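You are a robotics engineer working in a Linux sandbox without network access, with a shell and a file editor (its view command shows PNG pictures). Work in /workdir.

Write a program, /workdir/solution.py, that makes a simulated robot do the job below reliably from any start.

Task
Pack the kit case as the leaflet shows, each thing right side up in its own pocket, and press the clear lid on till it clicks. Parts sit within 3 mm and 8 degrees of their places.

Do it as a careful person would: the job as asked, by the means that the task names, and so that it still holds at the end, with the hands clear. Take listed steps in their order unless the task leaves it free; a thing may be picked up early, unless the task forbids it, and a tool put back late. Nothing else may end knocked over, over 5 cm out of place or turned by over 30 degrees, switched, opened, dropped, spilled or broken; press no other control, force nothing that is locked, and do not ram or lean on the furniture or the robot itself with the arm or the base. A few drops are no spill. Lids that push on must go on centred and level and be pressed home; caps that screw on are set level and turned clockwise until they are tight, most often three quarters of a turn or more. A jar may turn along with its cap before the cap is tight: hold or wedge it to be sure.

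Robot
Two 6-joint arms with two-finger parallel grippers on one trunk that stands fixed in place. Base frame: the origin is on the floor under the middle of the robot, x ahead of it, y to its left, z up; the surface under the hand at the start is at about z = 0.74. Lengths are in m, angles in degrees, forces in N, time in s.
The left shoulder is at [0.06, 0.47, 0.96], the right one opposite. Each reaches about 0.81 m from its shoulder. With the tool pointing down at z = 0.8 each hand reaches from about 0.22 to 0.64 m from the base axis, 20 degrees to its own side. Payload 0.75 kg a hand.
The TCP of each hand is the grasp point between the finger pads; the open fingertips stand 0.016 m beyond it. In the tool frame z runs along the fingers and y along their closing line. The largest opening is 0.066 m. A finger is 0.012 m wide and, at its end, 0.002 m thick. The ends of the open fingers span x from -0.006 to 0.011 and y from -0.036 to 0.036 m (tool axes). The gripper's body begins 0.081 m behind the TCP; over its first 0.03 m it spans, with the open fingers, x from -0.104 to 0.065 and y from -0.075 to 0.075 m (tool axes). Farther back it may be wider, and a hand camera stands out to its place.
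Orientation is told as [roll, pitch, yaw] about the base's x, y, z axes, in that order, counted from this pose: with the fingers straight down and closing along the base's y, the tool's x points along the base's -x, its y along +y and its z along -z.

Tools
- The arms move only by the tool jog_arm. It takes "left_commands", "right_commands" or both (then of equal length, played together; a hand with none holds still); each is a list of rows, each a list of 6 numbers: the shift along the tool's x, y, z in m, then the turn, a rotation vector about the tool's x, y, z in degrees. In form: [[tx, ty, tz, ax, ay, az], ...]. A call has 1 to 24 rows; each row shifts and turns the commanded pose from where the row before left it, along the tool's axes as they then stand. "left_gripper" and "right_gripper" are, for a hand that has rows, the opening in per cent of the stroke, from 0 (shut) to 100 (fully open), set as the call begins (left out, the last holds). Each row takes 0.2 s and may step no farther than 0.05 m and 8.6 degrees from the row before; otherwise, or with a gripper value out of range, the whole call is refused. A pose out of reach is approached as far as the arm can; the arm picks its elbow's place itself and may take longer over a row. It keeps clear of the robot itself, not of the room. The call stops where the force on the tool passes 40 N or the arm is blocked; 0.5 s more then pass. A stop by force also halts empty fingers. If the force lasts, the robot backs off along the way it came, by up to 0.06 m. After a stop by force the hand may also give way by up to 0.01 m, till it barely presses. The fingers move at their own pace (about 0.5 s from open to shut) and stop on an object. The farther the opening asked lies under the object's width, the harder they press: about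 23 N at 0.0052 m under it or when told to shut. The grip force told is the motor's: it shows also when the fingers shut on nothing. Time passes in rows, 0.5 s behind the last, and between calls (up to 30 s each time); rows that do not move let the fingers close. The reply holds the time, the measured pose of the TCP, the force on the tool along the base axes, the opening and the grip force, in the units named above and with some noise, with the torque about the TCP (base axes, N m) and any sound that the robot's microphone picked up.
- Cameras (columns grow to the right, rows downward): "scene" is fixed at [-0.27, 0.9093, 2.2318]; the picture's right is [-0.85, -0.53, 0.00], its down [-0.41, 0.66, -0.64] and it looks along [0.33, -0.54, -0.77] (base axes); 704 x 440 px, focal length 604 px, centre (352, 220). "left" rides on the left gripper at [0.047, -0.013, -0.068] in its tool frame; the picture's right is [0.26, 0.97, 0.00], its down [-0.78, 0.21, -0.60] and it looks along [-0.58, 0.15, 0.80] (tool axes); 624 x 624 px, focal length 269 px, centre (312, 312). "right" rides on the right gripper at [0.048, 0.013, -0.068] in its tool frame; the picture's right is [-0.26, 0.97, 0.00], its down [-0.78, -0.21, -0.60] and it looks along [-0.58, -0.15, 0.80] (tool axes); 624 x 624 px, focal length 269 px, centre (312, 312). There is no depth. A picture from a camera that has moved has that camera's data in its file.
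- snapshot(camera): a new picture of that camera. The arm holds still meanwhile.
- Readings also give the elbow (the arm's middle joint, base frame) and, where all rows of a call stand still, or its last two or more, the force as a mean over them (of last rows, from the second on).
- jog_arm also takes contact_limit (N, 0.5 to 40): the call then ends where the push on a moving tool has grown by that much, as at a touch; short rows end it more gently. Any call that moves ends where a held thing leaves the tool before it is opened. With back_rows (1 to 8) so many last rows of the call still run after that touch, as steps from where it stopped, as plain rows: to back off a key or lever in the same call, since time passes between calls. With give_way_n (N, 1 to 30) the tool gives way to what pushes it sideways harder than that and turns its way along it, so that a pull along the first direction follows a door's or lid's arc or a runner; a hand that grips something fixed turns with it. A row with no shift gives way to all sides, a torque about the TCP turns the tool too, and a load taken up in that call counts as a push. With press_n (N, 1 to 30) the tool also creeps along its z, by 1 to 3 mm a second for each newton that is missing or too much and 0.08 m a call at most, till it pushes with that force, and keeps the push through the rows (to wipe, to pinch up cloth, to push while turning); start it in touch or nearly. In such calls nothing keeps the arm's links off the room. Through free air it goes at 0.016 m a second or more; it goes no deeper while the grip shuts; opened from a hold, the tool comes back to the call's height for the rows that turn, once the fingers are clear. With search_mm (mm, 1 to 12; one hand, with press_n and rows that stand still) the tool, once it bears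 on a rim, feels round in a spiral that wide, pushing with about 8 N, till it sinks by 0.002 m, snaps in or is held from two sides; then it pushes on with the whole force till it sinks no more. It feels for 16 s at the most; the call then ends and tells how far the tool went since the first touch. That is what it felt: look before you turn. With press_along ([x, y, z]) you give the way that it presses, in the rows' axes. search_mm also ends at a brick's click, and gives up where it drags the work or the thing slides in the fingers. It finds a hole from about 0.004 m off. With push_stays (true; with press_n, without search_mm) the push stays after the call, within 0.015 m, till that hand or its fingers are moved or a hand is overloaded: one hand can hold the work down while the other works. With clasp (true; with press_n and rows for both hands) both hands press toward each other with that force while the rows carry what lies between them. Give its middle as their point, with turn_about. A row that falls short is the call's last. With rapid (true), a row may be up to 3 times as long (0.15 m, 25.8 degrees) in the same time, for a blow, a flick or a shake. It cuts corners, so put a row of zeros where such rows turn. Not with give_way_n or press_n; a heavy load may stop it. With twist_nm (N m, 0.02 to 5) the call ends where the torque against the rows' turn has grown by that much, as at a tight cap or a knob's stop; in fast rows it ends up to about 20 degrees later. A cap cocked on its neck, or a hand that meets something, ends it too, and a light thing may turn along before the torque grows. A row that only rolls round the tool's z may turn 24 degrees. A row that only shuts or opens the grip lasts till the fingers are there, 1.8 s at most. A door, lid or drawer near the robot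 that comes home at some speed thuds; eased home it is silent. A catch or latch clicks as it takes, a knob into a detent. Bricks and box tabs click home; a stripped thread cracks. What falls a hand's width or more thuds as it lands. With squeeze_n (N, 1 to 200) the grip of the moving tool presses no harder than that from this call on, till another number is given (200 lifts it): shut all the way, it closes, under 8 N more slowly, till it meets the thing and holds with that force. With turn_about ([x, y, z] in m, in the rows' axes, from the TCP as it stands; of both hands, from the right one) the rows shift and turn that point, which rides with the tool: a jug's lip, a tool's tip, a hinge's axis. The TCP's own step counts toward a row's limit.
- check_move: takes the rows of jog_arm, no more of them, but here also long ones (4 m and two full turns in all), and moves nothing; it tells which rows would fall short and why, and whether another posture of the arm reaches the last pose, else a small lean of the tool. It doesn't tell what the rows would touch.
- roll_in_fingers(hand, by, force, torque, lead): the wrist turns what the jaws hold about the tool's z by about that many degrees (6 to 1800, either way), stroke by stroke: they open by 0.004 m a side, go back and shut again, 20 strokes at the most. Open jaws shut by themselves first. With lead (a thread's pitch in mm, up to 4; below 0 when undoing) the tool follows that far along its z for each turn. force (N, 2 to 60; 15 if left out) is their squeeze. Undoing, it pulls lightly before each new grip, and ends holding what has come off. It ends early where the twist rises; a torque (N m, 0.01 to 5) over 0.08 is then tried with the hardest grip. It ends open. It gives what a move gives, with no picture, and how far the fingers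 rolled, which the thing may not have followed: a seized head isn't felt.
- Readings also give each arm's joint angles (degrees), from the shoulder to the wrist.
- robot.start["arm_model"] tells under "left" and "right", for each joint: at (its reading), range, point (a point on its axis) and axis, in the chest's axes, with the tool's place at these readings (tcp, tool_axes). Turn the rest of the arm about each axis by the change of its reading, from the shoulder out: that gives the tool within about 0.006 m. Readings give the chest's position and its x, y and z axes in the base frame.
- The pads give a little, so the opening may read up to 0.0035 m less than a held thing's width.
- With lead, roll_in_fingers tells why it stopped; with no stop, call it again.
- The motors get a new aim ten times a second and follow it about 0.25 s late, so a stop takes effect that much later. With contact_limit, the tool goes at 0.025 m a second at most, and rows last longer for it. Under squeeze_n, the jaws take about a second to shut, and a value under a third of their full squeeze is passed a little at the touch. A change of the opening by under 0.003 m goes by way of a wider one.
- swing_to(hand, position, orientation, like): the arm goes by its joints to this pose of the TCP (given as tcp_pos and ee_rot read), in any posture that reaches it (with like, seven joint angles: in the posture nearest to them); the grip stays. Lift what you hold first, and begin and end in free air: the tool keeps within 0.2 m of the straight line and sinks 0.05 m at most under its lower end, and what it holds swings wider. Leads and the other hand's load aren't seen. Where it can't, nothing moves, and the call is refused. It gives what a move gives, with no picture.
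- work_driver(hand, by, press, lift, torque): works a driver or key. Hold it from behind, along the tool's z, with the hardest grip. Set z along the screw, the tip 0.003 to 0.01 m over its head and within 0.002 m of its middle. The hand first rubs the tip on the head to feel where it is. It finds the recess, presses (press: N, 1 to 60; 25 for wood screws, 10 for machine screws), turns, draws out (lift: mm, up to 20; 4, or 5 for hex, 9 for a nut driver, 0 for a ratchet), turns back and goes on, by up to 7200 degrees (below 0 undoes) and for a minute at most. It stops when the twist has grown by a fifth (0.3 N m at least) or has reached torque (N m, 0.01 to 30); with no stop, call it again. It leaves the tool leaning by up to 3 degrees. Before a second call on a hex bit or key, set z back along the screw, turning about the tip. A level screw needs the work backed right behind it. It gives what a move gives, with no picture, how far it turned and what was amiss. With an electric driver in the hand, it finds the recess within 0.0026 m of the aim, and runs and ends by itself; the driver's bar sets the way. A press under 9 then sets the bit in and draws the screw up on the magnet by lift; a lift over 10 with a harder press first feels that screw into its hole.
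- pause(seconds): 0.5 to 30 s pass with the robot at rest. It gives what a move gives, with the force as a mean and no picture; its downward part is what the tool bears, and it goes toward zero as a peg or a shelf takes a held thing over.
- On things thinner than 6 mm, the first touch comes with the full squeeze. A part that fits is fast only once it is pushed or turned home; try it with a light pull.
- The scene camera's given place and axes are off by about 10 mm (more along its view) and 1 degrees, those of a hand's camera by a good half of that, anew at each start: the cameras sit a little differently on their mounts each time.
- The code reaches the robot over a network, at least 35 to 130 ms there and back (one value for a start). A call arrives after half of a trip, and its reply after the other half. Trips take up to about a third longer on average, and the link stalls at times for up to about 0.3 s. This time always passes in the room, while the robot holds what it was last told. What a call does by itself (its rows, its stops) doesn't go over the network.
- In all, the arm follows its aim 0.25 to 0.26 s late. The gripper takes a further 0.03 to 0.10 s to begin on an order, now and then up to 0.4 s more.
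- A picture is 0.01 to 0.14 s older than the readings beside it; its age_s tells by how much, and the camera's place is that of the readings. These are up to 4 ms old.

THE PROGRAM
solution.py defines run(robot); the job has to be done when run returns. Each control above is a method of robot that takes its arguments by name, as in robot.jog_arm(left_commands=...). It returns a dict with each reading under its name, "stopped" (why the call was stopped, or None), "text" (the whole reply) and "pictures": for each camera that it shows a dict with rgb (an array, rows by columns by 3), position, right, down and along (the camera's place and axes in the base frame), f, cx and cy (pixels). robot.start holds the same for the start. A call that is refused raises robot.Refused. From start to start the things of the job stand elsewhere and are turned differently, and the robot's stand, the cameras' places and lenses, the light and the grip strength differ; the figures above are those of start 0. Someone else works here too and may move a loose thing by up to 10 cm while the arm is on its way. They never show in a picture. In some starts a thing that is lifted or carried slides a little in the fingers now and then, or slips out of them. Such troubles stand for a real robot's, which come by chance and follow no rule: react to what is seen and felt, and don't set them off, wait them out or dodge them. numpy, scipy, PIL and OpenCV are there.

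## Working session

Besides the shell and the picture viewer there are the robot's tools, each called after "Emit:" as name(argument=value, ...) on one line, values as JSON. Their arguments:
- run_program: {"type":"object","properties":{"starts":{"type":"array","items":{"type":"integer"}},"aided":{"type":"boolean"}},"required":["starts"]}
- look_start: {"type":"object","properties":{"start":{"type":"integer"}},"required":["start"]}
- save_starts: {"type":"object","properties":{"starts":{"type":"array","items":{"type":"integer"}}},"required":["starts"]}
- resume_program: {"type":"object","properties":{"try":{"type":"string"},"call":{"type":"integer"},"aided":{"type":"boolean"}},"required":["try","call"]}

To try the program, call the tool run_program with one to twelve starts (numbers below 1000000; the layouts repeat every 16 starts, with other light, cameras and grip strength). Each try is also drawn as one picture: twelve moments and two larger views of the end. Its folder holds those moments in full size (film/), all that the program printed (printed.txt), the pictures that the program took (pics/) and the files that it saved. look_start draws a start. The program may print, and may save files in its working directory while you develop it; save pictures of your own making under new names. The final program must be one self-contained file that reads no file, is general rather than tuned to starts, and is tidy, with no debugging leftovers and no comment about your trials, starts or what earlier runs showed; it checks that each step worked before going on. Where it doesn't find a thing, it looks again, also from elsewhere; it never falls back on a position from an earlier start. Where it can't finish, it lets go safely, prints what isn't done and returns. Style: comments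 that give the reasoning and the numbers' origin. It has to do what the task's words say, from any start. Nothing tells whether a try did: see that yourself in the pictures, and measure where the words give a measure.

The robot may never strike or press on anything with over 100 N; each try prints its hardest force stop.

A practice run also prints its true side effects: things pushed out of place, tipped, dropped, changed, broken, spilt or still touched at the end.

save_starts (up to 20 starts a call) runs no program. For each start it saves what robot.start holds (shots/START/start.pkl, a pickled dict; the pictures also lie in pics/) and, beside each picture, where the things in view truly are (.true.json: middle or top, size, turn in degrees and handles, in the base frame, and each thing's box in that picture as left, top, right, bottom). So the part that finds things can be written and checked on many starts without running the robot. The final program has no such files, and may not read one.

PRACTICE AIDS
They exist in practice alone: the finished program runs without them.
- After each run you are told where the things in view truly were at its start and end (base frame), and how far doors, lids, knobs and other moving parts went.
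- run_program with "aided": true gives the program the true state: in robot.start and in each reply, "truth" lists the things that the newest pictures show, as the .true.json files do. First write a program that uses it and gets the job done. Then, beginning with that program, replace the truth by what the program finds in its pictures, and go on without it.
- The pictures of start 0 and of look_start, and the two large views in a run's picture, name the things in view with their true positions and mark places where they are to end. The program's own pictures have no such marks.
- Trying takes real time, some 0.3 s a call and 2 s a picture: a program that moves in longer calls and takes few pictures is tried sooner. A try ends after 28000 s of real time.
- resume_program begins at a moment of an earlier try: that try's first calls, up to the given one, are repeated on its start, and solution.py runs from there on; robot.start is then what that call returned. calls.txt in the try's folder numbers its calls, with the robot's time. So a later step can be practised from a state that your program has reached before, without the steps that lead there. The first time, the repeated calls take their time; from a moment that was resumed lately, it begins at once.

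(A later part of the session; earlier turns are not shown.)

```bash
cd /workdir; cat dev/src/10_base.py dev/src/20_arm.py
```

```text
"""Packs the kit case in the leaflet's order and presses its clear lid on.

The pockets leave 0.75 mm a side, while the arms are read some 10 mm and several degrees off.
So each arm is first calibrated against the case, whose pockets make a good target. Then every
part is found, taken, measured in the fingers, lined up over its pocket, set in and checked.
Lengths are in m and angles in radians, unless a comment says otherwise.
"""
from collections import Counter
from functools import lru_cache

import cv2
import numpy as np
from scipy.optimize import least_squares
from scipy.spatial.transform import Rotation

MM = 0.001
DEG = np.pi / 180
TABLE = 0.74  # The world is laid so that the table has this height; calibration takes up the rest.
SIDES = ("left", "right")


class Trouble(Exception):
    """A step did not work; the text says what was seen or felt."""


# ---------------------------------------------------------------- poses

def turn(vector):
    return Rotation.from_rotvec(np.reshape(vector, (-1, 3))).as_matrix().reshape(np.shape(vector) + (3,))


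def turn_vector(rotation):
    return Rotation.from_matrix(rotation).as_rotvec()


def about_z(angle):
    return turn(np.multiply.outer(angle, [0, 0, 1.0]))


def about_y(angle):
    return turn(np.multiply.outer(angle, [0, 1.0, 0]))


def pose(position=(0, 0, 0), rotation=np.eye(3)):
    """A 4 x 4 pose, or a stack of them."""
    position = np.asarray(position, float)
    out = np.zeros(np.broadcast_shapes(position.shape[:-1], rotation.shape[:-2]) + (4, 4))
    out[..., :3, :3], out[..., :3, 3], out[..., 3, 3] = rotation, position, 1
    return out


def level_pose(x, y, z, yaw=0.0):
    return pose([x, y, z], about_z(yaw))


def raised(place, height):
    return pose(np.multiply.outer(height, [0, 0, 1.0])) @ place


def inverse(place):
    return np.linalg.inv(place)


def carry(place, points):
    """Points given in a pose's own frame, in the frame that the pose stands in."""
    return np.asarray(points) @ np.swapaxes(place[..., :3, :3], -1, -2) + place[..., None, :3, 3]


def small_move(six):
    return pose(six[:3], turn(six[3:]))


def difference(a, b):
    """The shift and turn, in a's axes, that lead from pose a to pose b."""
    step = inverse(a) @ b
    return np.r_[step[:3, 3], turn_vector(step[:3, :3])]


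def yaw_of(place):
    return np.arctan2(place[1, 0], place[0, 0])


def levelled(place, z):
    return level_pose(*place[:2, 3], z, yaw_of(place))


def lean_of(place):
    return np.arccos(np.clip(place[2, 2], -1, 1))


def grid(*axes):
    """All combinations of shifts along x, y and z, given in mm."""
    return np.stack(np.meshgrid(*axes), -1).reshape(-1, 3) * MM


FINGERS_DOWN = np.diag([-1.0, 1.0, -1.0])


def hand_rotation(heading, tilt):
    """The fingers close along a level line; the camera looks, and the tips lean, toward heading."""
    return about_z(heading) @ about_y(-tilt) @ FINGERS_DOWN


# ---------------------------------------------------------------- the arm's geometry
# Links and joint ranges as robot.start["arm_model"] gives them; the ranges are kept a little
# short, the elbow short of straight (11 degrees) and the wrist's pitch short of its singularity.

SHOULDER = {"left": np.array([0.06, 0.47, 0.96]), "right": np.array([0.06, -0.47, 0.96])}
UPPER_ARM, FOREARM, HAND = np.array([0.06, 0, 0.3]), 0.3, 0.2
JOINTS_LOW = np.array([-165, -95, 24, -165, 14, -171]) * DEG
JOINTS_HIGH = np.array([165, 69.2, 168, 165, 121, 171]) * DEG


def chain(side, q):
    """The tool's pose, and each joint's axis and a point on it; q may be a stack of postures."""
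    swung = about_z(q[..., 0])
    upper = swung @ about_y(q[..., 1])
    fore = upper @ about_y(q[..., 2])
    rolled = fore @ about_z(q[..., 3])
    hand = rolled @ about_y(q[..., 4])
    elbow = SHOULDER[side] + upper @ UPPER_ARM
    wrist = elbow + fore[..., 2] * FOREARM
    axes = np.array([swung[..., 2], swung[..., 1], swung[..., 1], fore[..., 2], rolled[..., 1], hand[..., 2]])
    points = np.array(np.broadcast_arrays(SHOULDER[side], SHOULDER[side], elbow, wrist, wrist, wrist))
    return pose(wrist + hand[..., 2] * HAND, hand @ about_z(q[..., 5])), axes, points


def reach_to(place):
    """The level distance from the nearer shoulder."""
    return min(np.linalg.norm((place[:3, 3] - SHOULDER[side])[:2]) for side in SIDES)


def forward(side, q):
    return chain(side, q)[0]


def backward(side, tool):
    """Elbow-up joint angles for a tool pose or a stack of them; too far a pose straightens the elbow."""
    wrist = tool[..., :3, 3] - tool[..., :3, 2] * HAND - SHOULDER[side]
    swing = np.arctan2(wrist[..., 1], wrist[..., 0])
    out, up = np.hypot(wrist[..., 0], wrist[..., 1]), wrist[..., 2]
    span, upper = np.hypot(out, up), np.linalg.norm(UPPER_ARM)
    cosine = np.clip((upper ** 2 + span ** 2 - FOREARM ** 2) / (2 * upper * span), -1, 1)
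    lean = np.arctan2(out, up) - np.arccos(cosine)
    fore = np.arctan2(out - upper * np.sin(lean), up - upper * np.cos(lean))
    lift = lean - np.arctan2(UPPER_ARM[0], UPPER_ARM[2])
    m = np.swapaxes(about_z(swing) @ about_y(fore), -1, -2) @ tool[..., :3, :3]
    return np.stack([swing, lift, fore - lift, np.arctan2(m[..., 1, 2], m[..., 0, 2]),
                     np.arccos(np.clip(m[..., 2, 2], -1, 1)), np.arctan2(m[..., 2, 1], -m[..., 2, 0])], -1)


# ---------------------------------------------------------------- the gripper's shape
# Measured in its own and the other hand's camera, in tool axes (mm). A finger's sections from tip
# to root: z, x from and to, and how far its inner and outer face lie beyond half the opening.

FINGER = np.array([(16, -2, 8, 0, 2), (-20, -14, 18, 3, 17), (-35, -19, 22, 4.5, 24),
                   (-53, -26, 28, 6, 28), (-60, -25, 26, 7, 28)]) * MM
TIP = np.array([3, 0, 16]) * MM
BLOCKS = np.array([((-40, 32), (-80, 80), (-105, -75)),      # rail
                   ((-118, -60), (-33, 33), (-142, -93)),    # block on the far side
                   ((43, 67), (-27, 27), (-97, -73)),        # hand camera
                   ((-40, 40), (-40, 40), (-220, -105))]) * MM  # wrist
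FULL_GAP = 0.0661


def finger_corners(gap, sign):
    return np.array([(x, sign * (gap / 2 + y), z) for z, x0, x1, y0, y1 in FINGER
                     for x in (x0, x1) for y in (y0, y1)])


def block_points(block):
    """Points round the two faces of a block that lie across the fingers."""
    xs, ys = (np.linspace(low, high, int((high - low) / 0.012) + 2) for low, high in block[:2])
    return [(x, y, z) for z in block[2] for x in xs for y in ys if x in (xs[0], xs[-1]) or y in (ys[0], ys[-1])]


HOUSING = np.vstack([block_points(block) for block in BLOCKS])


@lru_cache
def gripper_points(gap):
    """Points all over the gripper, close enough together that no part fits between them."""
    points = []
    for z in np.r_[16:-20:-4, -20:-61:-8] * MM:
        x0, x1, y0, y1 = (np.interp(-z, -FINGER[:, 0], FINGER[:, k]) for k in range(1, 5))
        points += [(x, sign * (gap / 2 + y), z) for x in np.linspace(x0, x1, 4)
                   for y in (y0, (y0 + y1) / 2, y1) for sign in (-1, 1)]
    return np.vstack([points, HOUSING])


STAND_FRONT, STAND_TOP = 0.188, 0.912  # where check_move finds the robot's stand, and 12 mm to spare


def leeway(side, q):
    """How far the joints may turn till one ends or the hand meets the stand; below 0 is out of reach."""
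    points = carry(forward(side, q), HOUSING[::2])
    clear = np.maximum(points[..., 0] - STAND_FRONT, points[..., 2] - STAND_TOP).min(-1)
    return np.minimum(np.minimum(q - JOINTS_LOW, JOINTS_HIGH - q).min(-1), clear / HAND)


# ---------------------------------------------------------------- moving an arm
# A joint sticks until its command leads it by more than its friction, and gravity shifts that dead
# band. Measured by moving to and fro all over the table, in degrees: the band's half width, and
# what each metre of the arm's weighted lever adds to that width and to the band's middle.

FRICTION = np.array([0.16, 0.55, 0.6, 0.14, 0.24, 0.2]) * DEG
FRICTION_PER_LEVER = np.array([0, 0.85, 0, 0, 0, 0]) * DEG
SAG_PER_LEVER = np.array([0, -1.9, -0.8, -4.0, -2.2, 0]) * DEG
STILL = 0.03 * DEG  # Less than the readings resolve: such a joint is left stuck.
ROW_SHIFT, ROW_TURN, CALL_ROWS = 0.048, 8.3 * DEG, 24  # just inside what jog_arm takes


def read_tool(side, reply):
    rotation = Rotation.from_euler("xyz", reply[side + "_ee_rot"], degrees=True).as_matrix()
    return pose(reply[side + "_tcp_pos"], rotation @ FINGERS_DOWN)


def read_camera(picture):
    axes = np.array([picture["right"], picture["down"], picture["along"]]).T
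    return pose(picture["position"], Rotation.from_matrix(axes).as_matrix())


class Arm:
    """One arm, told where to go in true world poses.

    The truth differs from the readings by an offset in each joint, a small move of the arm's
    base and one of the camera on its mount: 18 numbers, which calibration fills in.
    """

    def __init__(self, robot, side):
        self.robot, self.side, self.reply = robot, side, robot.start
        self.read_mount = inverse(read_tool(side, robot.start)) @ read_camera(robot.start["pictures"][side])
        self.errors = np.zeros(18)
        self.mat_colour = None    # the table's mat in this hand's camera
        self.hold = None          # what the fingers hold
        self.sounds = ""          # all that was heard during this arm's calls
        self.command = None       # the pose that the next row starts from; None after a stop
        self.bias = np.zeros(6)   # what the friction model lacks at present, learnt move by move

    def true_pose(self, q, errors=None):
        errors = self.errors if errors is None else errors
        return self._base(errors) @ forward(self.side, q + errors[:6])

    def camera_pose(self, q, errors=None):
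        errors = self.errors if errors is None else errors
        return self.true_pose(q, errors) @ self.read_mount @ small_move(errors[12:])

    def joints_for(self, tool):
        return backward(self.side, inverse(self._base(self.errors)) @ tool) - self.errors[:6]

    def _base(self, errors):
        return pose(SHOULDER[self.side]) @ small_move(errors[6:12]) @ pose(-SHOULDER[self.side])

    @property
    def joints(self):
        return backward(self.side, read_tool(self.side, self.reply))

    @property
    def tool(self):
        return self.true_pose(self.joints)

    @property
    def gap(self):
        return self.reply[self.side + "_finger_gap"]

    def dead_band(self, q):
        """The middle and the half width of the range of leads at which the joints stay stuck."""
        tool, axes, points = chain(self.side, q)
        shoulder, elbow, wrist = points[1], points[2], points[3]
        masses = ((1, 0.6, (shoulder + elbow) / 2), (2, 0.6, (elbow + wrist) / 2),
                  (5, 1.0, (wrist + tool[:3, 3]) / 2))
        lever = sum(mass * -np.cross(axes, centre - points)[:, 2] * (np.arange(6) <= last)
                    for last, mass, centre in masses)
        return SAG_PER_LEVER * lever + self.bias, FRICTION + FRICTION_PER_LEVER * np.abs(lever)

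    def call(self, control, **arguments):
        try:
            self.reply = control(**arguments)
        except self.robot.Refused as refusal:
            raise Trouble(f"the {self.side} arm refused: {refusal}") from None
        self.sounds += str(self.reply.get("heard", ""))
        if self.reply["stopped"] or "out of reach" in self.reply["text"]:
            self.command = None
            note('   STOP', self.reply['stopped'], self.reply['text'].split('chest axes')[-1][60:400], self.reply['text'].split('time:')[0][:200])  # dev
        if self.reply["stopped"]:
            raise Trouble(f"the {self.side} arm {self.reply['stopped']}")

    def anchor(self):
        """Rows are relative; swing_to sets a known command, here one that holds the arm still."""
        self.bias = np.zeros(6)
        q = self.joints
        target = forward(self.side, np.clip(q + self.dead_band(q)[0], JOINTS_LOW - 2 * DEG, JOINTS_HIGH))
        angles = Rotation.from_matrix(target[:3, :3] @ FINGERS_DOWN).as_euler("xyz", degrees=True)
        try:
            self.call(self.robot.swing_to, hand=self.side, position=target[:3, 3].tolist(), orientation=angles.tolist())
            self.command = target
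        except Trouble:
            note('   ANCHOR FAILED')  # dev
            self.command = read_tool(self.side, self.reply)  # near enough: the next move's error is learnt

    def send(self, commands, gap=None, **options):
        """Plays joint commands, one a row, as far as they are in reach."""
        rows = []
        for q in commands:
            target = forward(self.side, q)
            step = difference(self.command, target)
            count = int(max(np.linalg.norm(step[:3]) / ROW_SHIFT, np.linalg.norm(step[3:]) / ROW_TURN)) + 1
            part = turn(step[3:] / count)
            shift = step[:3] / count
            for _ in range(count):
                rows.append(np.r_[shift, step[3:] / count / DEG].tolist())
                shift = part.T @ shift
            self.command = target
        if gap is not None:
            options[self.side + "_gripper"] = float(np.clip(100 * gap / FULL_GAP, 0, 100))
        for first in range(0, len(rows), CALL_ROWS):
            if self.command is not None:
                self.call(self.robot.jog_arm, **{self.side + "_commands": rows[first:first + CALL_ROWS]}, **options)

    def follow(self, path, gap=None, free=True, **options):
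        """Leads each joint along the path by the edge of its dead band, then eases it to the middle.

        A joint that need not move keeps its command. In free air, what is left of the error
        teaches the bias.
        """
        if self.command is None:
            self.anchor()
        at, way, kept, commands = self.joints, np.zeros(6), backward(self.side, self.command), []
        for q in path:
            moving = np.abs(q - at) > STILL
            way, at = np.where(moving, np.sign(q - at), way), np.where(moving, q, at)
            middle, width = self.dead_band(q)
            commands.append(np.where(way == 0, kept, q + middle + way * width))
        self.send(commands + [commands[-1], commands[-1] - way * width], gap, **options)
        if free and self.command is not None:
            self.bias += 0.5 * np.clip(path[-1] - self.joints, -0.6 * DEG, 0.6 * DEG) * (way != 0)

    def straight(self, goal, speed=0.02, start=None):
        """Joint angles along a straight line, speed metres a row, the last row a short one."""
        start = self.tool if start is None else start
        step = difference(start, goal)
        count = int(max(np.linalg.norm(step[:3]) / speed, np.linalg.norm(step[3:]) / (7 * DEG))) + 1
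        shares = np.arange(1, count + 1) / count
        if count > 1:
            shares = np.r_[shares[:-1], 1 - 0.25 / count, 1]
        path = self.joints_for(np.array([start @ small_move(step * share) for share in shares]))
        return list(np.clip(path, JOINTS_LOW - 3 * DEG, JOINTS_HIGH + 0.8 * DEG))

    def go(self, goal, speed=0.02, gap=None, **options):
        self.follow(self.straight(goal, speed), gap, **options)

    def reach(self, goal, within, gap=None):
        """Goes there, and makes up for what friction has left, up to twice."""
        self.go(goal, gap=gap)
        for _ in range(2):
            if np.linalg.norm(self.tool[:3, 3] - goal[:3, 3]) > within:
                self.go(goal)

    def set_gap(self, gap, **options):
        """Works the fingers alone; two still rows and the call's own wait give them their time."""
        if self.command is None:
            self.anchor()
        self.send([backward(self.side, self.command)] * 2, gap, **options)

    def relax(self):
        """Takes all push out of the joints, where they stand."""
        q = self.joints
        if self.command is None:
            self.anchor()
        else:
            self.send([q + self.dead_band(q)[0]])
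```

```bash
cd /workdir; cat dev/src/30_view.py dev/src/40_case.py
```

```text
# ---------------------------------------------------------------- pictures

def sample(image, pixels):
    """Values of an image at an array of (column, row) places of two or more dimensions."""
    flat = np.ascontiguousarray(pixels, np.float32).reshape(pixels.shape[0], -1, 2)
    values = cv2.remap(image, flat, None, cv2.INTER_LINEAR, borderValue=0)
    return values.reshape(pixels.shape[:-1] + image.shape[2:])


def turned_cells(yaw, cell, size):
    """Where the cells of a square template lie in a frame that is turned by yaw about its middle."""
    return np.dstack([(np.indices((size, size)).T - (size - 1) / 2) * cell, np.zeros((size, size))]) @ about_z(yaw)


class View:
    """One picture of a hand camera, with the joint angles that it was taken at."""

    def __init__(self, arm, picture, gap):
        self.arm = arm
        self.joints = backward(arm.side, read_camera(picture) @ inverse(arm.read_mount))
        self.rgb = picture["rgb"]
        self.focal = picture["f"]
        self.centre = np.array([picture["cx"], picture["cy"]]) - 0.5  # pixel middles count from 0
        self.gap, self._paints = gap, {}
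        self.update()

    def update(self):
        """Takes over the arm's latest calibration, and marks what the fingers hide."""
        self.tool, self.camera = self.arm.true_pose(self.joints), self.arm.camera_pose(self.joints)
        self.open = self.without([carry(self.tool, finger_corners(self.gap, sign)) for sign in (-1, 1)], 6,
                                 np.pad(np.ones(np.subtract(self.rgb.shape[:2], 6), np.uint8), 3))

    def project(self, points):
        """Pixels of world points; those behind the camera land far outside the picture."""
        local = (points - self.camera[:3, 3]) @ self.camera[:3, :3]
        return local[..., :2] / np.maximum(local[..., 2:], 0.004) * self.focal + self.centre

    def without(self, bodies, border, mask=None):
        """The mask of open pixels, less the convex bodies (sets of world points) and a border."""
        mask = (self.open if mask is None else mask).copy()
        for points in bodies:
            ahead = (points - self.camera[:3, 3]) @ self.camera[:3, 2] > 0.004
            if ahead.sum() > 2:
                hull = cv2.convexHull(np.clip(self.project(points[ahead]), -5000, 5000).round().astype(np.int32))
                cv2.fillConvexPoly(mask, hull, 0)
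                cv2.polylines(mask, [hull], True, 0, 2 * border + 1)
        return mask

    def painted(self, paint):
        """1 where the picture has that paint, else 0."""
        if paint not in self._paints:
            balanced = cv2.GaussianBlur(self.rgb * (MAT_TINT / self.arm.mat_colour).astype(np.float32), (3, 3), 0.6)
            hue, saturation, value = cv2.split(cv2.cvtColor(balanced, cv2.COLOR_RGB2HSV))
            self._paints[paint] = np.any([((hue - h0) % 360 <= h1 - h0) & (saturation >= s0) & (saturation <= s1)
                                          & (value >= v0) & (value <= v1) for (h0, h1), (s0, s1), (v0, v1) in paint], 0)
        return self._paints[paint].astype(np.float32)

    def pick(self, image, points, mask):
        """The image's values at those world points that the mask leaves open."""
        pixels = self.project(points)[None]
        return sample(image, pixels)[sample(mask, pixels) > 0]

    def from_above(self, image, corner, size, cell, height):
        """The image as it lies on a level plane: columns run along x and rows along y from corner."""
        lens = np.array([[self.focal, 0, self.centre[0]], [0, self.focal, self.centre[1]], [0, 0, 1]])
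        plane = np.c_[[cell, 0, 0], [0, cell, 0], np.r_[corner, height] - self.camera[:3, 3]]
        mapping = lens @ self.camera[:3, :3].T @ plane
        out = cv2.warpPerspective(image, mapping, size, flags=cv2.INTER_LINEAR | cv2.WARP_INVERSE_MAP)
        ahead = np.add.outer(mapping[2, 1] * np.arange(size[1]), mapping[2, 0] * np.arange(size[0])) + mapping[2, 2]
        out[ahead < 0.02] = 0
        return out


def look(arm):
    return View(arm, arm.robot.snapshot(camera=arm.side)["pictures"][arm.side], arm.gap)


# ---------------------------------------------------------------- fitting outlines to edges
# An outline is an array with a row for each point: its place and tangent in the thing's own frame,
# and +1 or -1 where the right or left of the tangent (seen from above) must be the brighter, else 0.

def circle(radius, z, count=32, centre=(0, 0), sign=0):
    angle = np.arange(count) * 2 * np.pi / count
    c, s, one = np.cos(angle), np.sin(angle), np.ones(count)
    return np.c_[centre[0] + radius * c, centre[1] + radius * s, z * one, -s, c, 0 * one, sign * one]


def segment(start, end, count, sign=0):
    """Points along a straight edge, clear of its two corners."""
    start, run = np.asarray(start, float), np.subtract(end, start)
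    places = start + np.outer((np.arange(count) + 1) / (count + 1), run)
    return np.c_[places, np.tile(np.r_[run / np.linalg.norm(run), sign], (count, 1))]


def corners(length, width, z, centre=(0, 0)):
    return np.array([(centre[0] + a * length / 2, centre[1] + b * width / 2, z)
                     for a, b in ((1, -1), (1, 1), (-1, 1), (-1, -1))])


def rectangle(length, width, z, spacing, centre=(0, 0), sign=0):
    points = corners(length, width, z, centre)
    return np.vstack([segment(a, b, max(3, int(np.linalg.norm(b - a) / spacing)), sign)
                      for a, b in zip(points, np.roll(points, -1, 0))])


def moved(place, outline):
    return np.c_[carry(place, outline[:, :3]), outline[:, 3:6] @ place[:3, :3].T, outline[:, 6]]


def find_edges(view, mask, place, outline, reach):
    """Looks reach pixels to either side of each outline point for the best edge.

    Returns for the points in open view: their world places, the image normals, the edges'
    offsets in pixels and their contrast as a share of the brightness there.
    """
    points, tangents = carry(place, outline[:, :3]), outline[:, 3:6] @ place[:3, :3].T
    pixels = view.project(points)
    along = view.project(points + 0.1 * MM * tangents) - pixels
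    along /= np.linalg.norm(along, axis=1, keepdims=True) + 1e-12
    normals = np.c_[-along[:, 1], along[:, 0]]
    seen = sample(mask, pixels[:, None] + normals[:, None] * np.array([-2, 0, 2])[:, None]).min(1) > 0
    points, pixels, along, normals, signs = (a[seen] for a in (points, pixels, along, normals, outline[:, 6]))
    if not seen.any():
        return points, normals, np.zeros(0), np.zeros(0)
    steps = np.arange(-reach - 2, reach + 2.01, 0.5)
    line = pixels[:, None] + normals[:, None] * steps[:, None]
    profile = sum(sample(view.rgb, line + k * along[:, None]).astype(float) for k in (-1, 0, 1)) / 3
    rise = profile[:, 4:] + profile[:, 3:-1] - profile[:, 1:-3] - profile[:, :-4]
    step = np.where(signs[:, None] == 0, np.sqrt((rise ** 2).mean(2)), signs[:, None] * rise.mean(2)) / 2
    step = np.maximum(step, 0) * (sample(mask, line[:, 2:-2]) > 0)
    steps = steps[2:-2]
    peak = (step[:, 1:-1] >= step[:, :-2]) & (step[:, 1:-1] > step[:, 2:])
    best = (step[:, 1:-1] * peak * np.exp(-0.5 * (steps[1:-1] / reach) ** 2)).argmax(1) + 1
    rows = np.arange(len(best))
    before, top, after = (step[rows, best + k] for k in (-1, 0, 1))
    offsets = steps[best] + 0.25 * (after - before) / np.maximum(2 * top - before - after, 1e-6)
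    contrast = top * peak[rows, best - 1] / (profile[rows, best + 2].mean(1) + 25)
    return points, normals, np.clip(offsets, -reach - 1, reach + 1), contrast


class Fit:
    """Moves a thing's pose until its outline lies on the edges in one or more views.

    outline_from(eye) gives the outline as seen from a place in the thing's frame. doubt holds the
    expected error of the first guess, three shifts and three turns in the thing's axes; 0 holds
    one fast. reaches are the search widths in pixels, from coarse to fine.
    """

    def __init__(self, views, masks, outline_from, guess, doubt, reaches, least_contrast=0.06):
        self.place = guess
        prior = 1 / np.maximum(doubt, 1e-7) ** 2
        for reach in reaches:
            slopes, offsets, contrast = self._measure(views, masks, outline_from, reach)
            clear = np.clip(contrast / least_contrast - 1, 0, 1)
            so_far, move = difference(guess, self.place), np.zeros(6)
            noise = max(0.4, reach / 4)
            for spread in (2, 1.4, 1, 1):  # ever less patience with edges that belong to other things
                weights = clear / (1 + ((offsets - slopes @ move) / (spread * noise)) ** 2) ** 2 / noise ** 2
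                self.information = slopes.T @ (slopes * weights[:, None])
                move = np.linalg.solve(self.information + np.diag(prior),
                                       slopes.T @ (weights * offsets) - prior * so_far)
            self.place = self.place @ small_move(move)
        self.seen = len(offsets)
        misses = np.abs(offsets - slopes @ move)[contrast > least_contrast]
        self.hits = int((misses < 1.0).sum())
        self.closeness = np.exp(-(misses / 0.8) ** 2).sum() / max(self.seen, 1)
        self.share = self.hits / max(self.seen, 1)

    def _measure(self, views, masks, outline_from, reach):
        found = []
        for view, mask in zip(views, masks):
            outline = outline_from((inverse(self.place) @ view.camera)[:3, 3])
            points, normals, offsets, contrast = find_edges(view, mask, self.place, outline, reach)
            local = (points - view.camera[:3, 3]) @ view.camera[:3, :3]
            pull = np.c_[normals, -(normals * local[:, :2]).sum(1) / local[:, 2]] * view.focal / local[:, 2:]
            pull = pull @ view.camera[:3, :3].T @ self.place[:3, :3]
            found.append((np.c_[pull, np.cross(carry(inverse(self.place), points), pull)], offsets, contrast))
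        return (np.concatenate(column) for column in zip(*found))


# ---------------------------------------------------------------- the case
# Its frame has the origin in the middle of the foam's top, x along the long side and y toward the
# row of boxes. Sizes (mm) were measured from many calibrated pictures of the empty case.

FOAM, TRAY = (260 * MM, 170 * MM), (268 * MM, 178 * MM)
FOAM_TOP, TRAY_RIM, POCKET_DEPTH = TABLE + 22 * MM, TABLE + 12 * MM, 12 * MM
PLAY = 0.72 * MM  # between a part and its pocket, a side


def paint(hue=(0, 360), saturation=(0, 1), value=(0, 9)):
    """A range of colours in a picture that is balanced by the table's mat, whose value is 1.

    Adding paints gives one that covers them all.
    """
    return ((hue, saturation, value),)


class Kind:
    """A sort of part: a block of length x width x height (mm), or with no width a round one.

    top is the paint of its top face and flank any other paint that it shows; spot, if any, the paint
    and radius of a patch in the middle of its top. bevel is that of its edges, cap the height of its
    lid; mark is a circle (radius) or a rectangle (length and width) in the middle of its top.
    """

    def __init__(self, name, length, width, height, top, flank=(), spot=None, bevel=0.5, cap=0.0, mark=()):
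        self.name, self.round, self.top, self.paints, self.spot = name, width is None, top, top + flank, spot
        self.length, self.width, self.height = self.sizes = np.array([length, width or length, height]) * MM
        self.bevel, self.cap, self.mark = bevel * MM, cap * MM, np.multiply(mark, MM)

    def outside(self, x, y):
        """How far places in its frame lie outside its outline, seen from above."""
        if self.round:
            return np.hypot(x, y) - self.length / 2
        return np.maximum(np.abs(x) - self.length / 2, np.abs(y) - self.width / 2)


# Each paint is two to three times as wide as the spread of that colour over lights and cameras.
MAT, MAT_TINT = paint((190, 214), (0.15, 0.36), (0.66, 1.3)), np.array([0.76, 0.91, 1.0])
DARK, WHITE = paint(value=(0, 0.56)), paint(saturation=(0, 0.13), value=(1.05, 9))
BRASS = paint((34, 70), (0.2, 1), (0.6, 9)) + paint((34, 140), (0, 0.3), (1.2, 9)) + WHITE  # it mirrors the lamps
RED = Kind("red switch box", 72, 20, 23, paint((-10, 12), (0.35, 1), (0.75, 9)), paint((-10, 12), (0.5, 1), (0.3, 9)))
BROWN = Kind("brown switch box", 72, 20, 23, paint((13, 33), (0.2, 0.7), (0.45, 1.02)), paint((13, 33), (0.3, 0.8), (0.2, 1)))
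BLUE = Kind("blue switch box", 72, 20, 23, paint((208, 230), (0.45, 1), (0.9, 9)), paint((208, 230), (0.55, 1), (0.3, 9)))
PACK = Kind("controller pack", 40, 26, 23, WHITE, spot=(paint((208, 235), (0.3, 1), (0.4, 1.2)), 5), mark=(16.4, 10.1))
TIN = Kind("cable tin", 50, None, 24, paint((115, 155), (0.22, 1), (0.5, 9)), WHITE, bevel=1.2, cap=8)
SEAT = Kind("ball seat", 44, None, 22, DARK, spot=(DARK, 9), bevel=0.1, mark=(17.9,))
BALL = Kind("ball", 34, None, 34, paint((250, 285), (0.25, 1), (0.4, 9)))
LUBE = Kind("lube pot", 28, None, 28, paint((44, 70), (0.25, 1), (0.95, 9)), WHITE, bevel=1, cap=9)
VIAL = Kind("screw vial", 19, None, 40, paint((13, 38), (0.33, 1), (0.98, 9)), WHITE, bevel=1, cap=9.8)
KNOB = Kind("knob", 22, None, 22, BRASS, paint((34, 70), (0.4, 1), (0.2, 9)), bevel=1, mark=(6.4,),
            spot=(DARK + paint(saturation=(0, 0.35), value=(0, 0.9)), 5))
LEG = Kind("tenting leg", 16, None, 34, DARK, WHITE, bevel=1, cap=3.6)
RING = Kind("spare ring", 42, None, 5, DARK, spot=(MAT, 8))  # not on the leaflet: only to be kept clear of
BOXES = (RED, BLUE, BROWN)
# Plain colours first: what they explain can no longer be taken for a part of a like colour.
SEARCH_ORDER = BOXES + (PACK, TIN, BALL, SEAT, LUBE, KNOB, VIAL, RING, LEG)


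class Pocket:
    def __init__(self, kind, x, y, yaw=0.0):
        self.kind, self.filled = kind, False
        self.tried = False  # whether a part has been brought here
        self.place = level_pose(x * MM, y * MM, 0, yaw)
        self.content = raised(self.place, -POCKET_DEPTH)  # where its part sits within the play

    def outline(self):
        """The pocket's lip in the case's frame: dark inside, bright foam outside."""
        kind = self.kind
        lip = (circle(kind.length / 2 + PLAY, 0, sign=1) if kind.round else
               rectangle(kind.length + 2 * PLAY, kind.width + 2 * PLAY, 0, 4 * MM, sign=1))
        return moved(self.place, lip)


class Case:
    def __init__(self):
        self.place = None
        # In the leaflet's order: its steps 2, 3 and 4.
        self.pockets = [Pocket(RED, -85.35, 60.25), Pocket(BROWN, 0, 60.25), Pocket(BLUE, 85.35, 60.25),
                        Pocket(TIN, 6.0, 0), Pocket(SEAT, -52.2, 0), Pocket(BALL, -102.4, 0),
                        Pocket(PACK, 62.2, 0, 90 * DEG), Pocket(PACK, 104.4, 0, 90 * DEG),
                        Pocket(LUBE, 106.4, -60.2), Pocket(VIAL, 71.3, -60.2),
                        *(Pocket(KNOB, x, -60.2) for x in (39.15, 7.0)),
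                        *(Pocket(LEG, x, -60.2) for x in (-24.1, -52.2, -80.3, -108.4))]

    def outline(self):
        return np.vstack([rectangle(*FOAM, 0, 5 * MM, sign=-1)]
                         + [pocket.outline() for pocket in self.pockets if not pocket.filled])

    def fit(self, view, guess, doubt, reaches, mask=None):
        outline = self.outline()
        return Fit([view], [view.open if mask is None else mask], lambda eye: outline, guess, doubt, reaches)

    def _pattern(self, yaw, cell, size):
        """Bright foam, dark empty pockets and dark tray from above, and where the pattern counts."""
        local = turned_cells(yaw, cell, size)
        beyond = (np.abs(local[..., :2]) - np.array(FOAM) / 2).max(2)
        pattern, counts = np.where(beyond < 0, 1, -1).astype(np.float32), beyond < 5 * MM
        for pocket in self.pockets:
            own = carry(inverse(pocket.place), local)
            out = pocket.kind.outside(own[..., 0], own[..., 1])
            pattern[out < 0] = -1
            counts &= (out > 3 * MM) | (not pocket.filled)
        return (pattern - pattern[counts].mean()) * counts

    def search(self, view, mask=None):
        """Finds the case anywhere in a view, by its pattern and then by its edges; else None."""
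        cell, size, corner = 3 * MM, 113, np.array([0.0, -0.7])
        grey = np.log(view.rgb.mean(2, dtype=np.float32) + 15)
        top = view.from_above(grey, corner, (330, 440), cell, FOAM_TOP)
        seen = view.from_above((view.open if mask is None else mask).astype(np.float32), corner, (330, 440), cell, FOAM_TOP) > 0.99
        around = cv2.blur(top * seen, (25, 25)) / (cv2.blur(seen.astype(np.float32), (25, 25)) + 1e-3)
        relief = np.clip(top - around, -0.2, 0.2) * seen
        matches = []
        for yaw in np.arange(0, 360, 4) * DEG:
            _, score, _, at = cv2.minMaxLoc(cv2.matchTemplate(relief, self._pattern(yaw, cell, size), cv2.TM_CCORR))
            matches.append((score, *(corner + (np.array(at) + (size - 1) / 2) * cell), yaw))
        fits = [self.fit(view, level_pose(x, y, FOAM_TOP, yaw), ROUGH_CASE, (9, 7, 5, 4, 3, 2, 2), mask)
                for _, x, y, yaw in sorted(matches, reverse=True)[:4]]
        best = max(fits, key=lambda fit: fit.hits)
        return best if best.hits > 80 and best.share > 0.6 else None


# The task gives some millimetres and up to 6 degrees for an arm that is not calibrated.
ROUGH_CASE = np.array([0.015, 0.015, 0.015, 0.08, 0.08, 0.08])
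ERROR_SIZES = np.repeat([2 * DEG, 2 * DEG, 5 * MM, 0.5 * DEG, 6 * MM, 0.5 * DEG], 3)


class Calibration:
    """Solves for both arms' errors and the case's place from sightings of the case."""

    def __init__(self, arms):
        self.arms, self.sightings = arms, []

    def add(self, view, fit):
        """Keeps where the case lies from the camera, weighted by how well the picture tells it."""
        floor = np.diag(np.repeat([0.1 * MM, 0.03 * DEG], 3) ** 2)  # the readings' own steadiness
        spread = np.linalg.inv(fit.information + np.diag(1 / ROUGH_CASE ** 2)) + floor
        self.sightings.append((view.arm, view.joints, inverse(view.camera) @ fit.place,
                               np.linalg.cholesky(np.linalg.inv(spread)).T))

    def solve(self, case):
        """Updates the arms and the case. Sound sightings fit within 6 of their sigmas, and the errors within 3."""
        def errors_of(arm, values):
            return values[:18] if arm.side == "left" else values[18:36]

        def misfits(values):
            place = level_pose(*values[36:38], FOAM_TOP, values[38])
            return np.array([weight @ difference(arm.camera_pose(q, errors_of(arm, values)) @ seen, place)
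                             for arm, q, seen, weight in self.sightings])

        start = np.r_[self.arms["left"].errors, self.arms["right"].errors, case.place[:2, 3], yaw_of(case.place)]
        values = least_squares(lambda v: np.r_[misfits(v).ravel(), v[:36] / np.tile(ERROR_SIZES, 2)], start,
                               x_scale=0.01, ftol=1e-4).x
        note('calibration', len(self.sightings), np.sqrt((misfits(values) ** 2).mean(1)).max(), np.abs(values[:36] / np.tile(ERROR_SIZES, 2)).max()) if len(self.sightings) % 8 == 0 else 0  # dev
        if np.sqrt((misfits(values) ** 2).mean(1)).max() > 25 or np.abs(values[:36] / np.tile(ERROR_SIZES, 2)).max() > 6:
            raise Trouble("the views of the case do not agree")
        for arm in self.arms.values():
            arm.errors = errors_of(arm, values)
        case.place = level_pose(*values[36:38], FOAM_TOP, values[38])
```

```bash
cd /workdir; cat dev/src/50_parts.py dev/src/55_fallen.py
```

```text
# ---------------------------------------------------------------- the parts
# A part's frame has its origin in the middle of its foot, z up and x along its length.

def body_points(kind):
    """Points whose convex hull is the part."""
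    if kind is BALL:
        radius = kind.length / 2
        return np.vstack([circle(radius * np.sin(a), radius * (1 - np.cos(a)), 12)[:, :3]
                          for a in np.linspace(0, np.pi, 7)])
    if kind.round:
        return np.vstack([circle(kind.length / 2, z, 16)[:, :3] for z in (0, kind.height)])
    return np.vstack([corners(kind.length, kind.width, z) for z in (0, kind.height)])


@lru_cache
def sharp_edges(kind):
    """The part's edges as if they had no bevel, with the normals of the two faces that meet there."""
    up, radius, height = np.array([0, 0, 1.0]), kind.length / 2 - 0.1 * MM, kind.height
    rims = [circle(radius, z, 48) if kind.round else rectangle(kind.length, kind.width, z, 2 * MM) for z in (height, 0)]
    edges = [(rim, np.tile(way * up, (len(rim), 1)), np.cross(rim[:, 3:6], up)) for rim, way in zip(rims, (1, -1))]
    for corner in [] if kind.round else corners(kind.length, kind.width, 0):
        normals = np.diag(np.sign(corner))
        edges.append((segment(corner, corner + height * up, 6), np.tile(normals[0], (6, 1)), np.tile(normals[1], (6, 1))))
    return [np.vstack(column) for column in zip(*edges)]


def part_outline(kind, eye):
    """The edges of a part that show from eye."""
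    radius, height = kind.length / 2, kind.height
    if kind is LID:
        return lid_outline(eye)
    if kind is BALL:
        sight = eye - [0, 0, radius]
        share = radius / np.linalg.norm(sight)
        rim = circle(radius * np.sqrt(1 - share ** 2), radius * share, 48)
        axes = Rotation.align_vectors([sight], [[0, 0, 1]])[0].as_matrix()
        return np.c_[rim[:, :3] @ axes.T + [0, 0, radius], rim[:, 3:6] @ axes.T, rim[:, 6]]

    def facing(edge, normals):
        rays = eye - edge[:, :3]
        return (rays * normals).sum(1) / np.linalg.norm(rays, axis=1)

    edge, one, other = sharp_edges(kind)
    a, b = facing(edge, one), facing(edge, other)
    # Against the background, a bevel shows the border that it has with the face seen more edge on.
    rim = edge - np.pad(np.where((np.abs(a) > np.abs(b))[:, None], one, other) * kind.bevel, ((0, 0), (0, 4)))
    outline = [rim[a * b < 0]]
    if kind is HANDLE:  # well rounded and of one colour: it shows no other edges
        return outline[0]
    if not kind.cap:  # between two faces that both show, if the narrower is clear of the rim beside it
        crease = edge - np.pad((other if kind.round else (one + other) / 2) * kind.bevel, ((0, 0), (0, 4)))
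        outline.append(crease[np.minimum(a, b) * height > 2 * MM][::1 if kind.round else 2])
    else:
        seam = circle(radius - 0.1 * MM, height - kind.cap, 48)
        outline.append(seam[facing(seam, np.cross(seam[:, 3:6], [0, 0, 1])) * (kind.cap - kind.bevel) > 0.8 * MM])
    if len(kind.mark) and eye[2] > height:
        outline.append(circle(*kind.mark, height, 32) if kind.round else rectangle(*kind.mark, height, 2 * MM))
    away = np.hypot(eye[0], eye[1])
    if kind.round and away > radius + 0.15 * abs(eye[2]):
        for angle in np.arctan2(eye[1], eye[0]) + np.array([-1, 1]) * np.arccos(radius / away):
            at = (radius - 0.1 * MM) * np.array([np.cos(angle), np.sin(angle)])
            outline.append(segment([*at, 0], [*at, height], 10))
    return np.vstack(outline)


def fit_part(kind, views, masks, guess, doubt, reaches, sunk=0.0):
    """sunk is how much of the part's foot a pocket hides."""
    def shown(eye):
        outline = part_outline(kind, eye)
        return outline[outline[:, 2] > sunk - 0.1 * MM]

    return Fit(views, masks, shown, guess, doubt, reaches)


def best_fit(kind, views, masks, guess, doubt, shifts, sunk=0.0):
    """Of the fits begun at several shifts from the guess, the closest that does not stray far beyond the doubt."""
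    def merit(fit):
        return fit.closeness - 0.02 * ((difference(guess, fit.place) / np.maximum(doubt, MM)) ** 2).sum()

    return max((fit_part(kind, views, masks, guess @ pose(shift), doubt, (7, 5, 3, 2, 2), sunk) for shift in shifts), key=merit)


def likeness(kind, views, masks, place):
    """About 1 where the kind's top face shows at that place, near 0 where not; None if out of view."""
    top = kind.height * (0.5 if kind is BALL else 1)
    eyes = [(inverse(place @ pose([0, 0, top])) @ view.camera)[:3, 3] for view in views]
    facing = [(view, mask) for view, mask, eye in zip(views, masks, eyes) if eye[2] > 0.2 * np.linalg.norm(eye)]
    if kind.round:
        face, beyond = circle(kind.length * 0.36, top, 24), circle(kind.length / 2 + 5 * MM, top, 24)
    else:
        face, beyond = (rectangle(kind.length + grow, kind.width + grow, top, 3 * MM) for grow in (-4 * MM, 8 * MM))
    tests = [(face, kind.top), (beyond, kind.top)]
    if kind.spot:
        tests.append((circle(kind.spot[1] * MM * 0.7, top, 12), kind.spot[0]))
    shares = []
    for points, colours in tests:
        seen = [value for view, mask in facing for value in view.pick(view.painted(colours), carry(place, points[:, :3]), mask)]
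        if len(seen) < 0.3 * len(points):
            return None
        shares.append(np.mean(seen))
    if kind in BOXES:  # The white lettering varies the top's weakest colour by 0.2 or more; other faces by 0.03.
        strip = carry(place, grid(np.arange(-24, 25), np.arange(-6, 7, 1.5), top / MM))
        strips = [view.pick(view.rgb, strip, mask) for view, mask in facing]
        rough = [seen.min(1).std() / seen.max(1).mean() for seen in strips if len(seen) > 100]
        shares.append(np.clip(np.median(rough or 1) / 0.1 - 0.4, 0, 1))
    return (shares[0] - shares[1]) * (0.2 + 0.8 * shares[2] if len(shares) > 2 else 1)


# ---------------------------------------------------------------- searching the table
# Maps of the table: columns run along x and rows along y.

MAP_CORNER, MAP_CELL, MAP_SIZE = np.array([0.0, -0.84]), 2 * MM, (520, 800)
ON_TABLE = np.array([6 * MM, 6 * MM, 1.5 * MM, 0, 0, 0.15])  # doubt for a thing known to stand level


def to_cells(points):
    return (np.asarray(points)[..., :2] - MAP_CORNER) / MAP_CELL


def from_cells(column, row):
    return MAP_CORNER + np.array([column, row]) * MAP_CELL


def disc(radius):
    reach = int(radius / MAP_CELL) + 1
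    return (np.hypot(*(np.indices((2 * reach + 1,) * 2) - reach)) * MAP_CELL <= radius).astype(np.uint8)


def fill(chart, points, value):
    """Sets the convex hull of world points to that value in a map."""
    cv2.fillConvexPoly(chart, cv2.convexHull((to_cells(points) * 16).astype(np.int32)), value, shift=4)


def mosaic(views, masks, images, height):
    """The mean of the views' images on a level plane, and how well each cell is seen.

    A view counts up to 55 degrees off the vertical, and the more the steeper it looks.
    """
    total, weight = np.zeros(MAP_SIZE[::-1], np.float32), np.zeros(MAP_SIZE[::-1], np.float32)
    for view, mask, image in zip(views, masks, images):
        rows, columns = np.indices(mask.shape, np.float32)
        rays = np.dstack([(columns - view.centre[0]) / view.focal, (rows - view.centre[1]) / view.focal, rows * 0 + 1])
        steep = -(rays @ view.camera[2, :3]) / np.linalg.norm(rays, axis=2)
        trust = (np.maximum(steep - 0.57, 0) * mask).astype(np.float32)
        flat = view.from_above(np.dstack([trust * image.astype(np.float32), trust]), MAP_CORNER, MAP_SIZE, MAP_CELL, height)
        total, weight = total + flat[..., 0], weight + flat[..., 1]
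    return total / (weight + 1e-4), weight


def steep_views(views, masks, point):
    """Those views, and their masks, that look down on a point within 52 degrees of the vertical."""
    near = [k for k, view in enumerate(views)
            if np.linalg.norm(view.camera[:2, 3] - point[:2]) < 1.3 * (view.camera[2, 3] - point[2])]
    return [views[k] for k in near], [masks[k] for k in near]


def match(chart, pattern, yaws, size):
    """How well a pattern, a function of x and y, suits a map at each cell, and at which yaw it does."""
    best, best_yaw = np.full(chart.shape, -np.inf, np.float32), np.zeros(chart.shape)
    for yaw in yaws:
        local = turned_cells(yaw, MAP_CELL, size)
        score = cv2.filter2D(chart, -1, pattern(local[..., 0], local[..., 1]).astype(np.float32), borderType=cv2.BORDER_CONSTANT)
        best_yaw[score > best] = yaw
        best = np.maximum(best, score)
    return best, best_yaw


def peaks(scores, count, apart):
    """The rows and columns of the highest cells of a map, no two of them nearer than apart."""
    scores = scores.copy()
    for _ in range(count):
        row, column = np.unravel_index(scores.argmax(), scores.shape)
        yield row, column
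        cv2.circle(scores, (int(column), int(row)), int(apart / MAP_CELL), -1, -1)


def search_parts(kind, views, masks, count):
    """Up to count places where that kind stands upright on the table, the most convincing first."""
    def pattern(x, y):
        inner = kind.outside(x, y) < 0
        ring = (kind.outside(x, y) < 7 * MM) & ~inner
        return inner / inner.sum() - ring / ring.sum()

    top = TABLE + kind.height * (0.5 if kind is BALL else 1)
    chart, _ = mosaic(views, masks, [view.painted(kind.top) for view in views], top)
    scores, yaws = match(chart, pattern, np.arange(0, 1 if kind.round else 180, 7.5) * DEG, 2 * int(kind.length / MAP_CELL) + 1)
    found = []
    for row, column in peaks(scores, count + 24, 0.6 * kind.length):
        guess = level_pose(*from_cells(column, row), TABLE, yaws[row, column])
        shown = steep_views(views, masks, np.r_[guess[:2, 3], top])
        if scores[row, column] > 0.15 and shown[0]:
            fit = fit_part(kind, *shown, guess, ON_TABLE * [1, 1, 1, 1, 1, not kind.round], (5, 3, 2, 2))
            score = (likeness(kind, *shown, fit.place) or 0) * fit.share
            if score > 0.25 and all(np.linalg.norm((fit.place - other)[:2, 3]) > kind.width * 0.8 for _, other in found):
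                found.append((score, levelled(fit.place, TABLE)))
    return [place for _, place in sorted(found, key=lambda entry: -entry[0])[:count]]


# ---------------------------------------------------------------- the lid and the leaflet
# The lid is a clear box as large as the tray, with a dark band round its foot and a dark handle.
# Its frame is in the middle of the foot, x along the long side.

LID_WALL, LID_HEIGHT = 3.2 * MM, 47.6 * MM
BAND_LOW, BAND_HIGH = 1.6 * MM, 5.4 * MM
HANDLE = Kind("handle", 69.4, 15.5, 22.5, DARK, bevel=1.2)
LID = Kind("lid", 70, 17, 70, DARK)  # as the fingers know it: by its handle
# The leaflet is a sheet that leans back from the robot; its frame is in the middle of its foot.
LEAFLET_WIDTH, LEAFLET_SLOPE, LEAFLET_LEAN = 0.41, 0.30, 29 * DEG
PAPER = paint(saturation=(0, 0.17), value=(0.8, 9))


def lid_outline(eye):
    """The two edges that bound the dark band on each side as seen from eye, and the handle's rim."""
    top = pose([0, 0, LID_HEIGHT])
    foot, edges = corners(*TRAY, 0), [moved(top, part_outline(HANDLE, eye - top[:3, 3]))]
    for a, b in zip(foot, np.roll(foot, -1, 0)):
        length = np.linalg.norm(b - a)
        outward = np.cross(b - a, [0, 0, 1]) / length
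        heights = (BAND_LOW, BAND_HIGH) if outward @ (eye - a) > 0 else (BAND_HIGH, BAND_LOW)
        for inset, z, sign in zip((0, LID_WALL), heights, (1, -1)):
            shift = np.array([0, 0, z]) - outward * inset
            edges.append(segment(a + shift, b + shift, int(length / (6 * MM)), sign))
    return np.vstack(edges)


def best_match(chart, pattern, yaws, size):
    """The score, 1 at best, and the place on the table where a pattern suits a map best."""
    scores, yaws = match(chart, lambda x, y: pattern(x, y) / np.abs(pattern(x, y)).sum(), yaws, size)
    row, column = next(peaks(scores, 1, 0))
    return scores[row, column], level_pose(*from_cells(column, row), TABLE, yaws[row, column])


def search_lid(views, masks):
    """The lid standing on the table, found by its band, a thin dark rectangle; else None."""
    grey, weight = mosaic(views, masks, [view.rgb.mean(2) / view.arm.mat_colour.mean() for view in views],
                          TABLE + (BAND_LOW + BAND_HIGH) / 2)
    grey[weight < 0.01] = 1
    valleys = np.minimum(cv2.morphologyEx(grey, cv2.MORPH_BLACKHAT, disc(7 * MM)), 0.15)
    _, guess = best_match(
        cv2.GaussianBlur(valleys, (0, 0), 1),
        lambda x, y: np.abs(np.maximum(np.abs(x) - TRAY[0] / 2, np.abs(y) - TRAY[1] / 2) + LID_WALL / 2) < 2 * MM,
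        np.arange(0, 180, 2.5) * DEG, 165)
    fit = Fit(views, masks, lid_outline, guess, ON_TABLE, (5, 3, 2, 2))
    return fit if fit.hits > 100 and fit.share > 0.4 else None


def search_leaflet(views, masks):
    """The leaflet's foot: a long strip of paper with the mat before it and beyond its ends."""
    paper, _ = mosaic(views, masks, [view.painted(PAPER) - view.painted(MAT) for view in views], TABLE + 8 * MM)

    def pattern(x, y):
        strip, across = (x > 0) & (x < 0.012), np.abs(y) - LEAFLET_WIDTH / 2
        return (strip & (across < 0)) * 1.0 - ((x < -0.006) & (x > -0.018) & (across < 0)) - (strip & (across > 0) & (across < 0.03))

    score, place = best_match(paper, pattern, np.arange(-40, 41, 2) * DEG, 241)
    return place if score > 0.3 else None


def leaflet_points(leaflet):
    back, top = LEAFLET_SLOPE * np.sin(LEAFLET_LEAN), LEAFLET_SLOPE * np.cos(LEAFLET_LEAN)
    return carry(leaflet, [(x, side * LEAFLET_WIDTH / 2, z) for x, z in ((0, 0), (back, top), (back, 0)) for side in (-1, 1)])


# ---------------------------------------------------------------- parts that have fallen
# One that slips out of the fingers may come to lie on any face, on the table or on the case.

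def stances(kind):
    """The turns that put a part on each of its faces; the first leaves it upright."""
    turns = [(0, 0, 0), (0, 90, 0), (0, 180, 0), (90, 0, 0)][:1 if kind in (BALL, LID) else 3 if kind.round else 4]
    return turn(np.array(turns) * DEG)


def round_middle(kind, middle, rotation):
    """A part's pose, given where its middle is."""
    return pose(middle, rotation) @ pose([0, 0, -kind.height / 2])


def middle_of(kind, place):
    return (place @ pose([0, 0, kind.height / 2]))[:3, 3]


def leads(kind, views, traces, likely, count):
    """The points on which the views' traces of a part agree best, weighted by a map of where it is likely."""
    heights = TABLE + np.arange(0.01, 0.06 + 0.06 * (kind is LID), 0.008)
    masks, blobs = [view.open for view in views], []
    for height in heights:
        chart, _ = mosaic(views, masks, traces, height)
        near, far = (cv2.GaussianBlur(chart, (0, 0), size / MAP_CELL) for size in (kind.sizes.min() / 3, kind.sizes.max() / 1.5))
        blobs.append((near - far) * likely)
    best, level = np.max(blobs, 0), np.argmax(blobs, 0)
    return [np.r_[from_cells(column, row), heights[level[row, column]]]
            for row, column in peaks(best, count, 0.04) if best[row, column] > 0.03]


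def search_fallen(kind, views, traces, lead):
    """The pose of a part that lies anyhow about a point, from close views of it; else None.

    Edges give its place and attitude, but hardly which end is up: the top's paint tells that.
    """
    masks = [view.open for view in views]
    doubt = np.r_[[8 * MM] * 3, [12 * DEG * (kind is not BALL)] * 2, 12 * DEG * (not kind.round)]
    inside = (body_points(kind) + [0, 0, kind.height / 2]) / 2

    def cover(fit):
        seen = np.concatenate([view.pick(trace, carry(fit.place, inside), view.open) for view, trace in zip(views, traces)])
        return min(1, seen.sum() / (0.25 * len(seen) + 1))

    def merit(fit):
        top = likeness(kind, views, masks, fit.place)
        return fit.closeness * cover(fit) * (0.85 if top is None else 0.7 + 0.3 * np.clip(top / 0.6, 0, 1))

    attitudes = [about_z(yaw * DEG) @ stance for stance in stances(kind)
                 for yaw in range(0, 1 if kind.round and abs(stance[2, 2]) > 0.5 else 180, 20)]
    fits = [fit_part(kind, views, masks, round_middle(kind, lead + shift, attitude), doubt, (14, 9, 6, 4, 3, 2))
            for attitude in attitudes for shift in np.outer([-0.2, 0, 0.2], attitude[:, kind.sizes.argmax()] * kind.sizes.max())]
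    rolls = (0,) if kind in (BALL, LID) else (0, 180) if kind.round else (0, 90, 180, 270)
    fits = [fit_part(kind, views, masks, round_middle(kind, middle_of(kind, fit.place), fit.place[:3, :3] @ turn([roll * DEG, 0, 0])),
                     doubt, (5, 3, 2, 2))
            for fit in sorted(fits, key=lambda fit: -fit.closeness * cover(fit))[:4] for roll in rolls]
    best = max(fits, key=merit)
    note('   fallen', kind.name, [view.index for view in views], lead / MM, middle_of(kind, best.place) / MM, 'lean', lean_of(best.place) / DEG, 'close', best.closeness, 'cover', cover(best), 'top', likeness(kind, views, masks, best.place), 'merit', merit(best))  # dev
    return best.place if merit(best) > 0.35 else None
```

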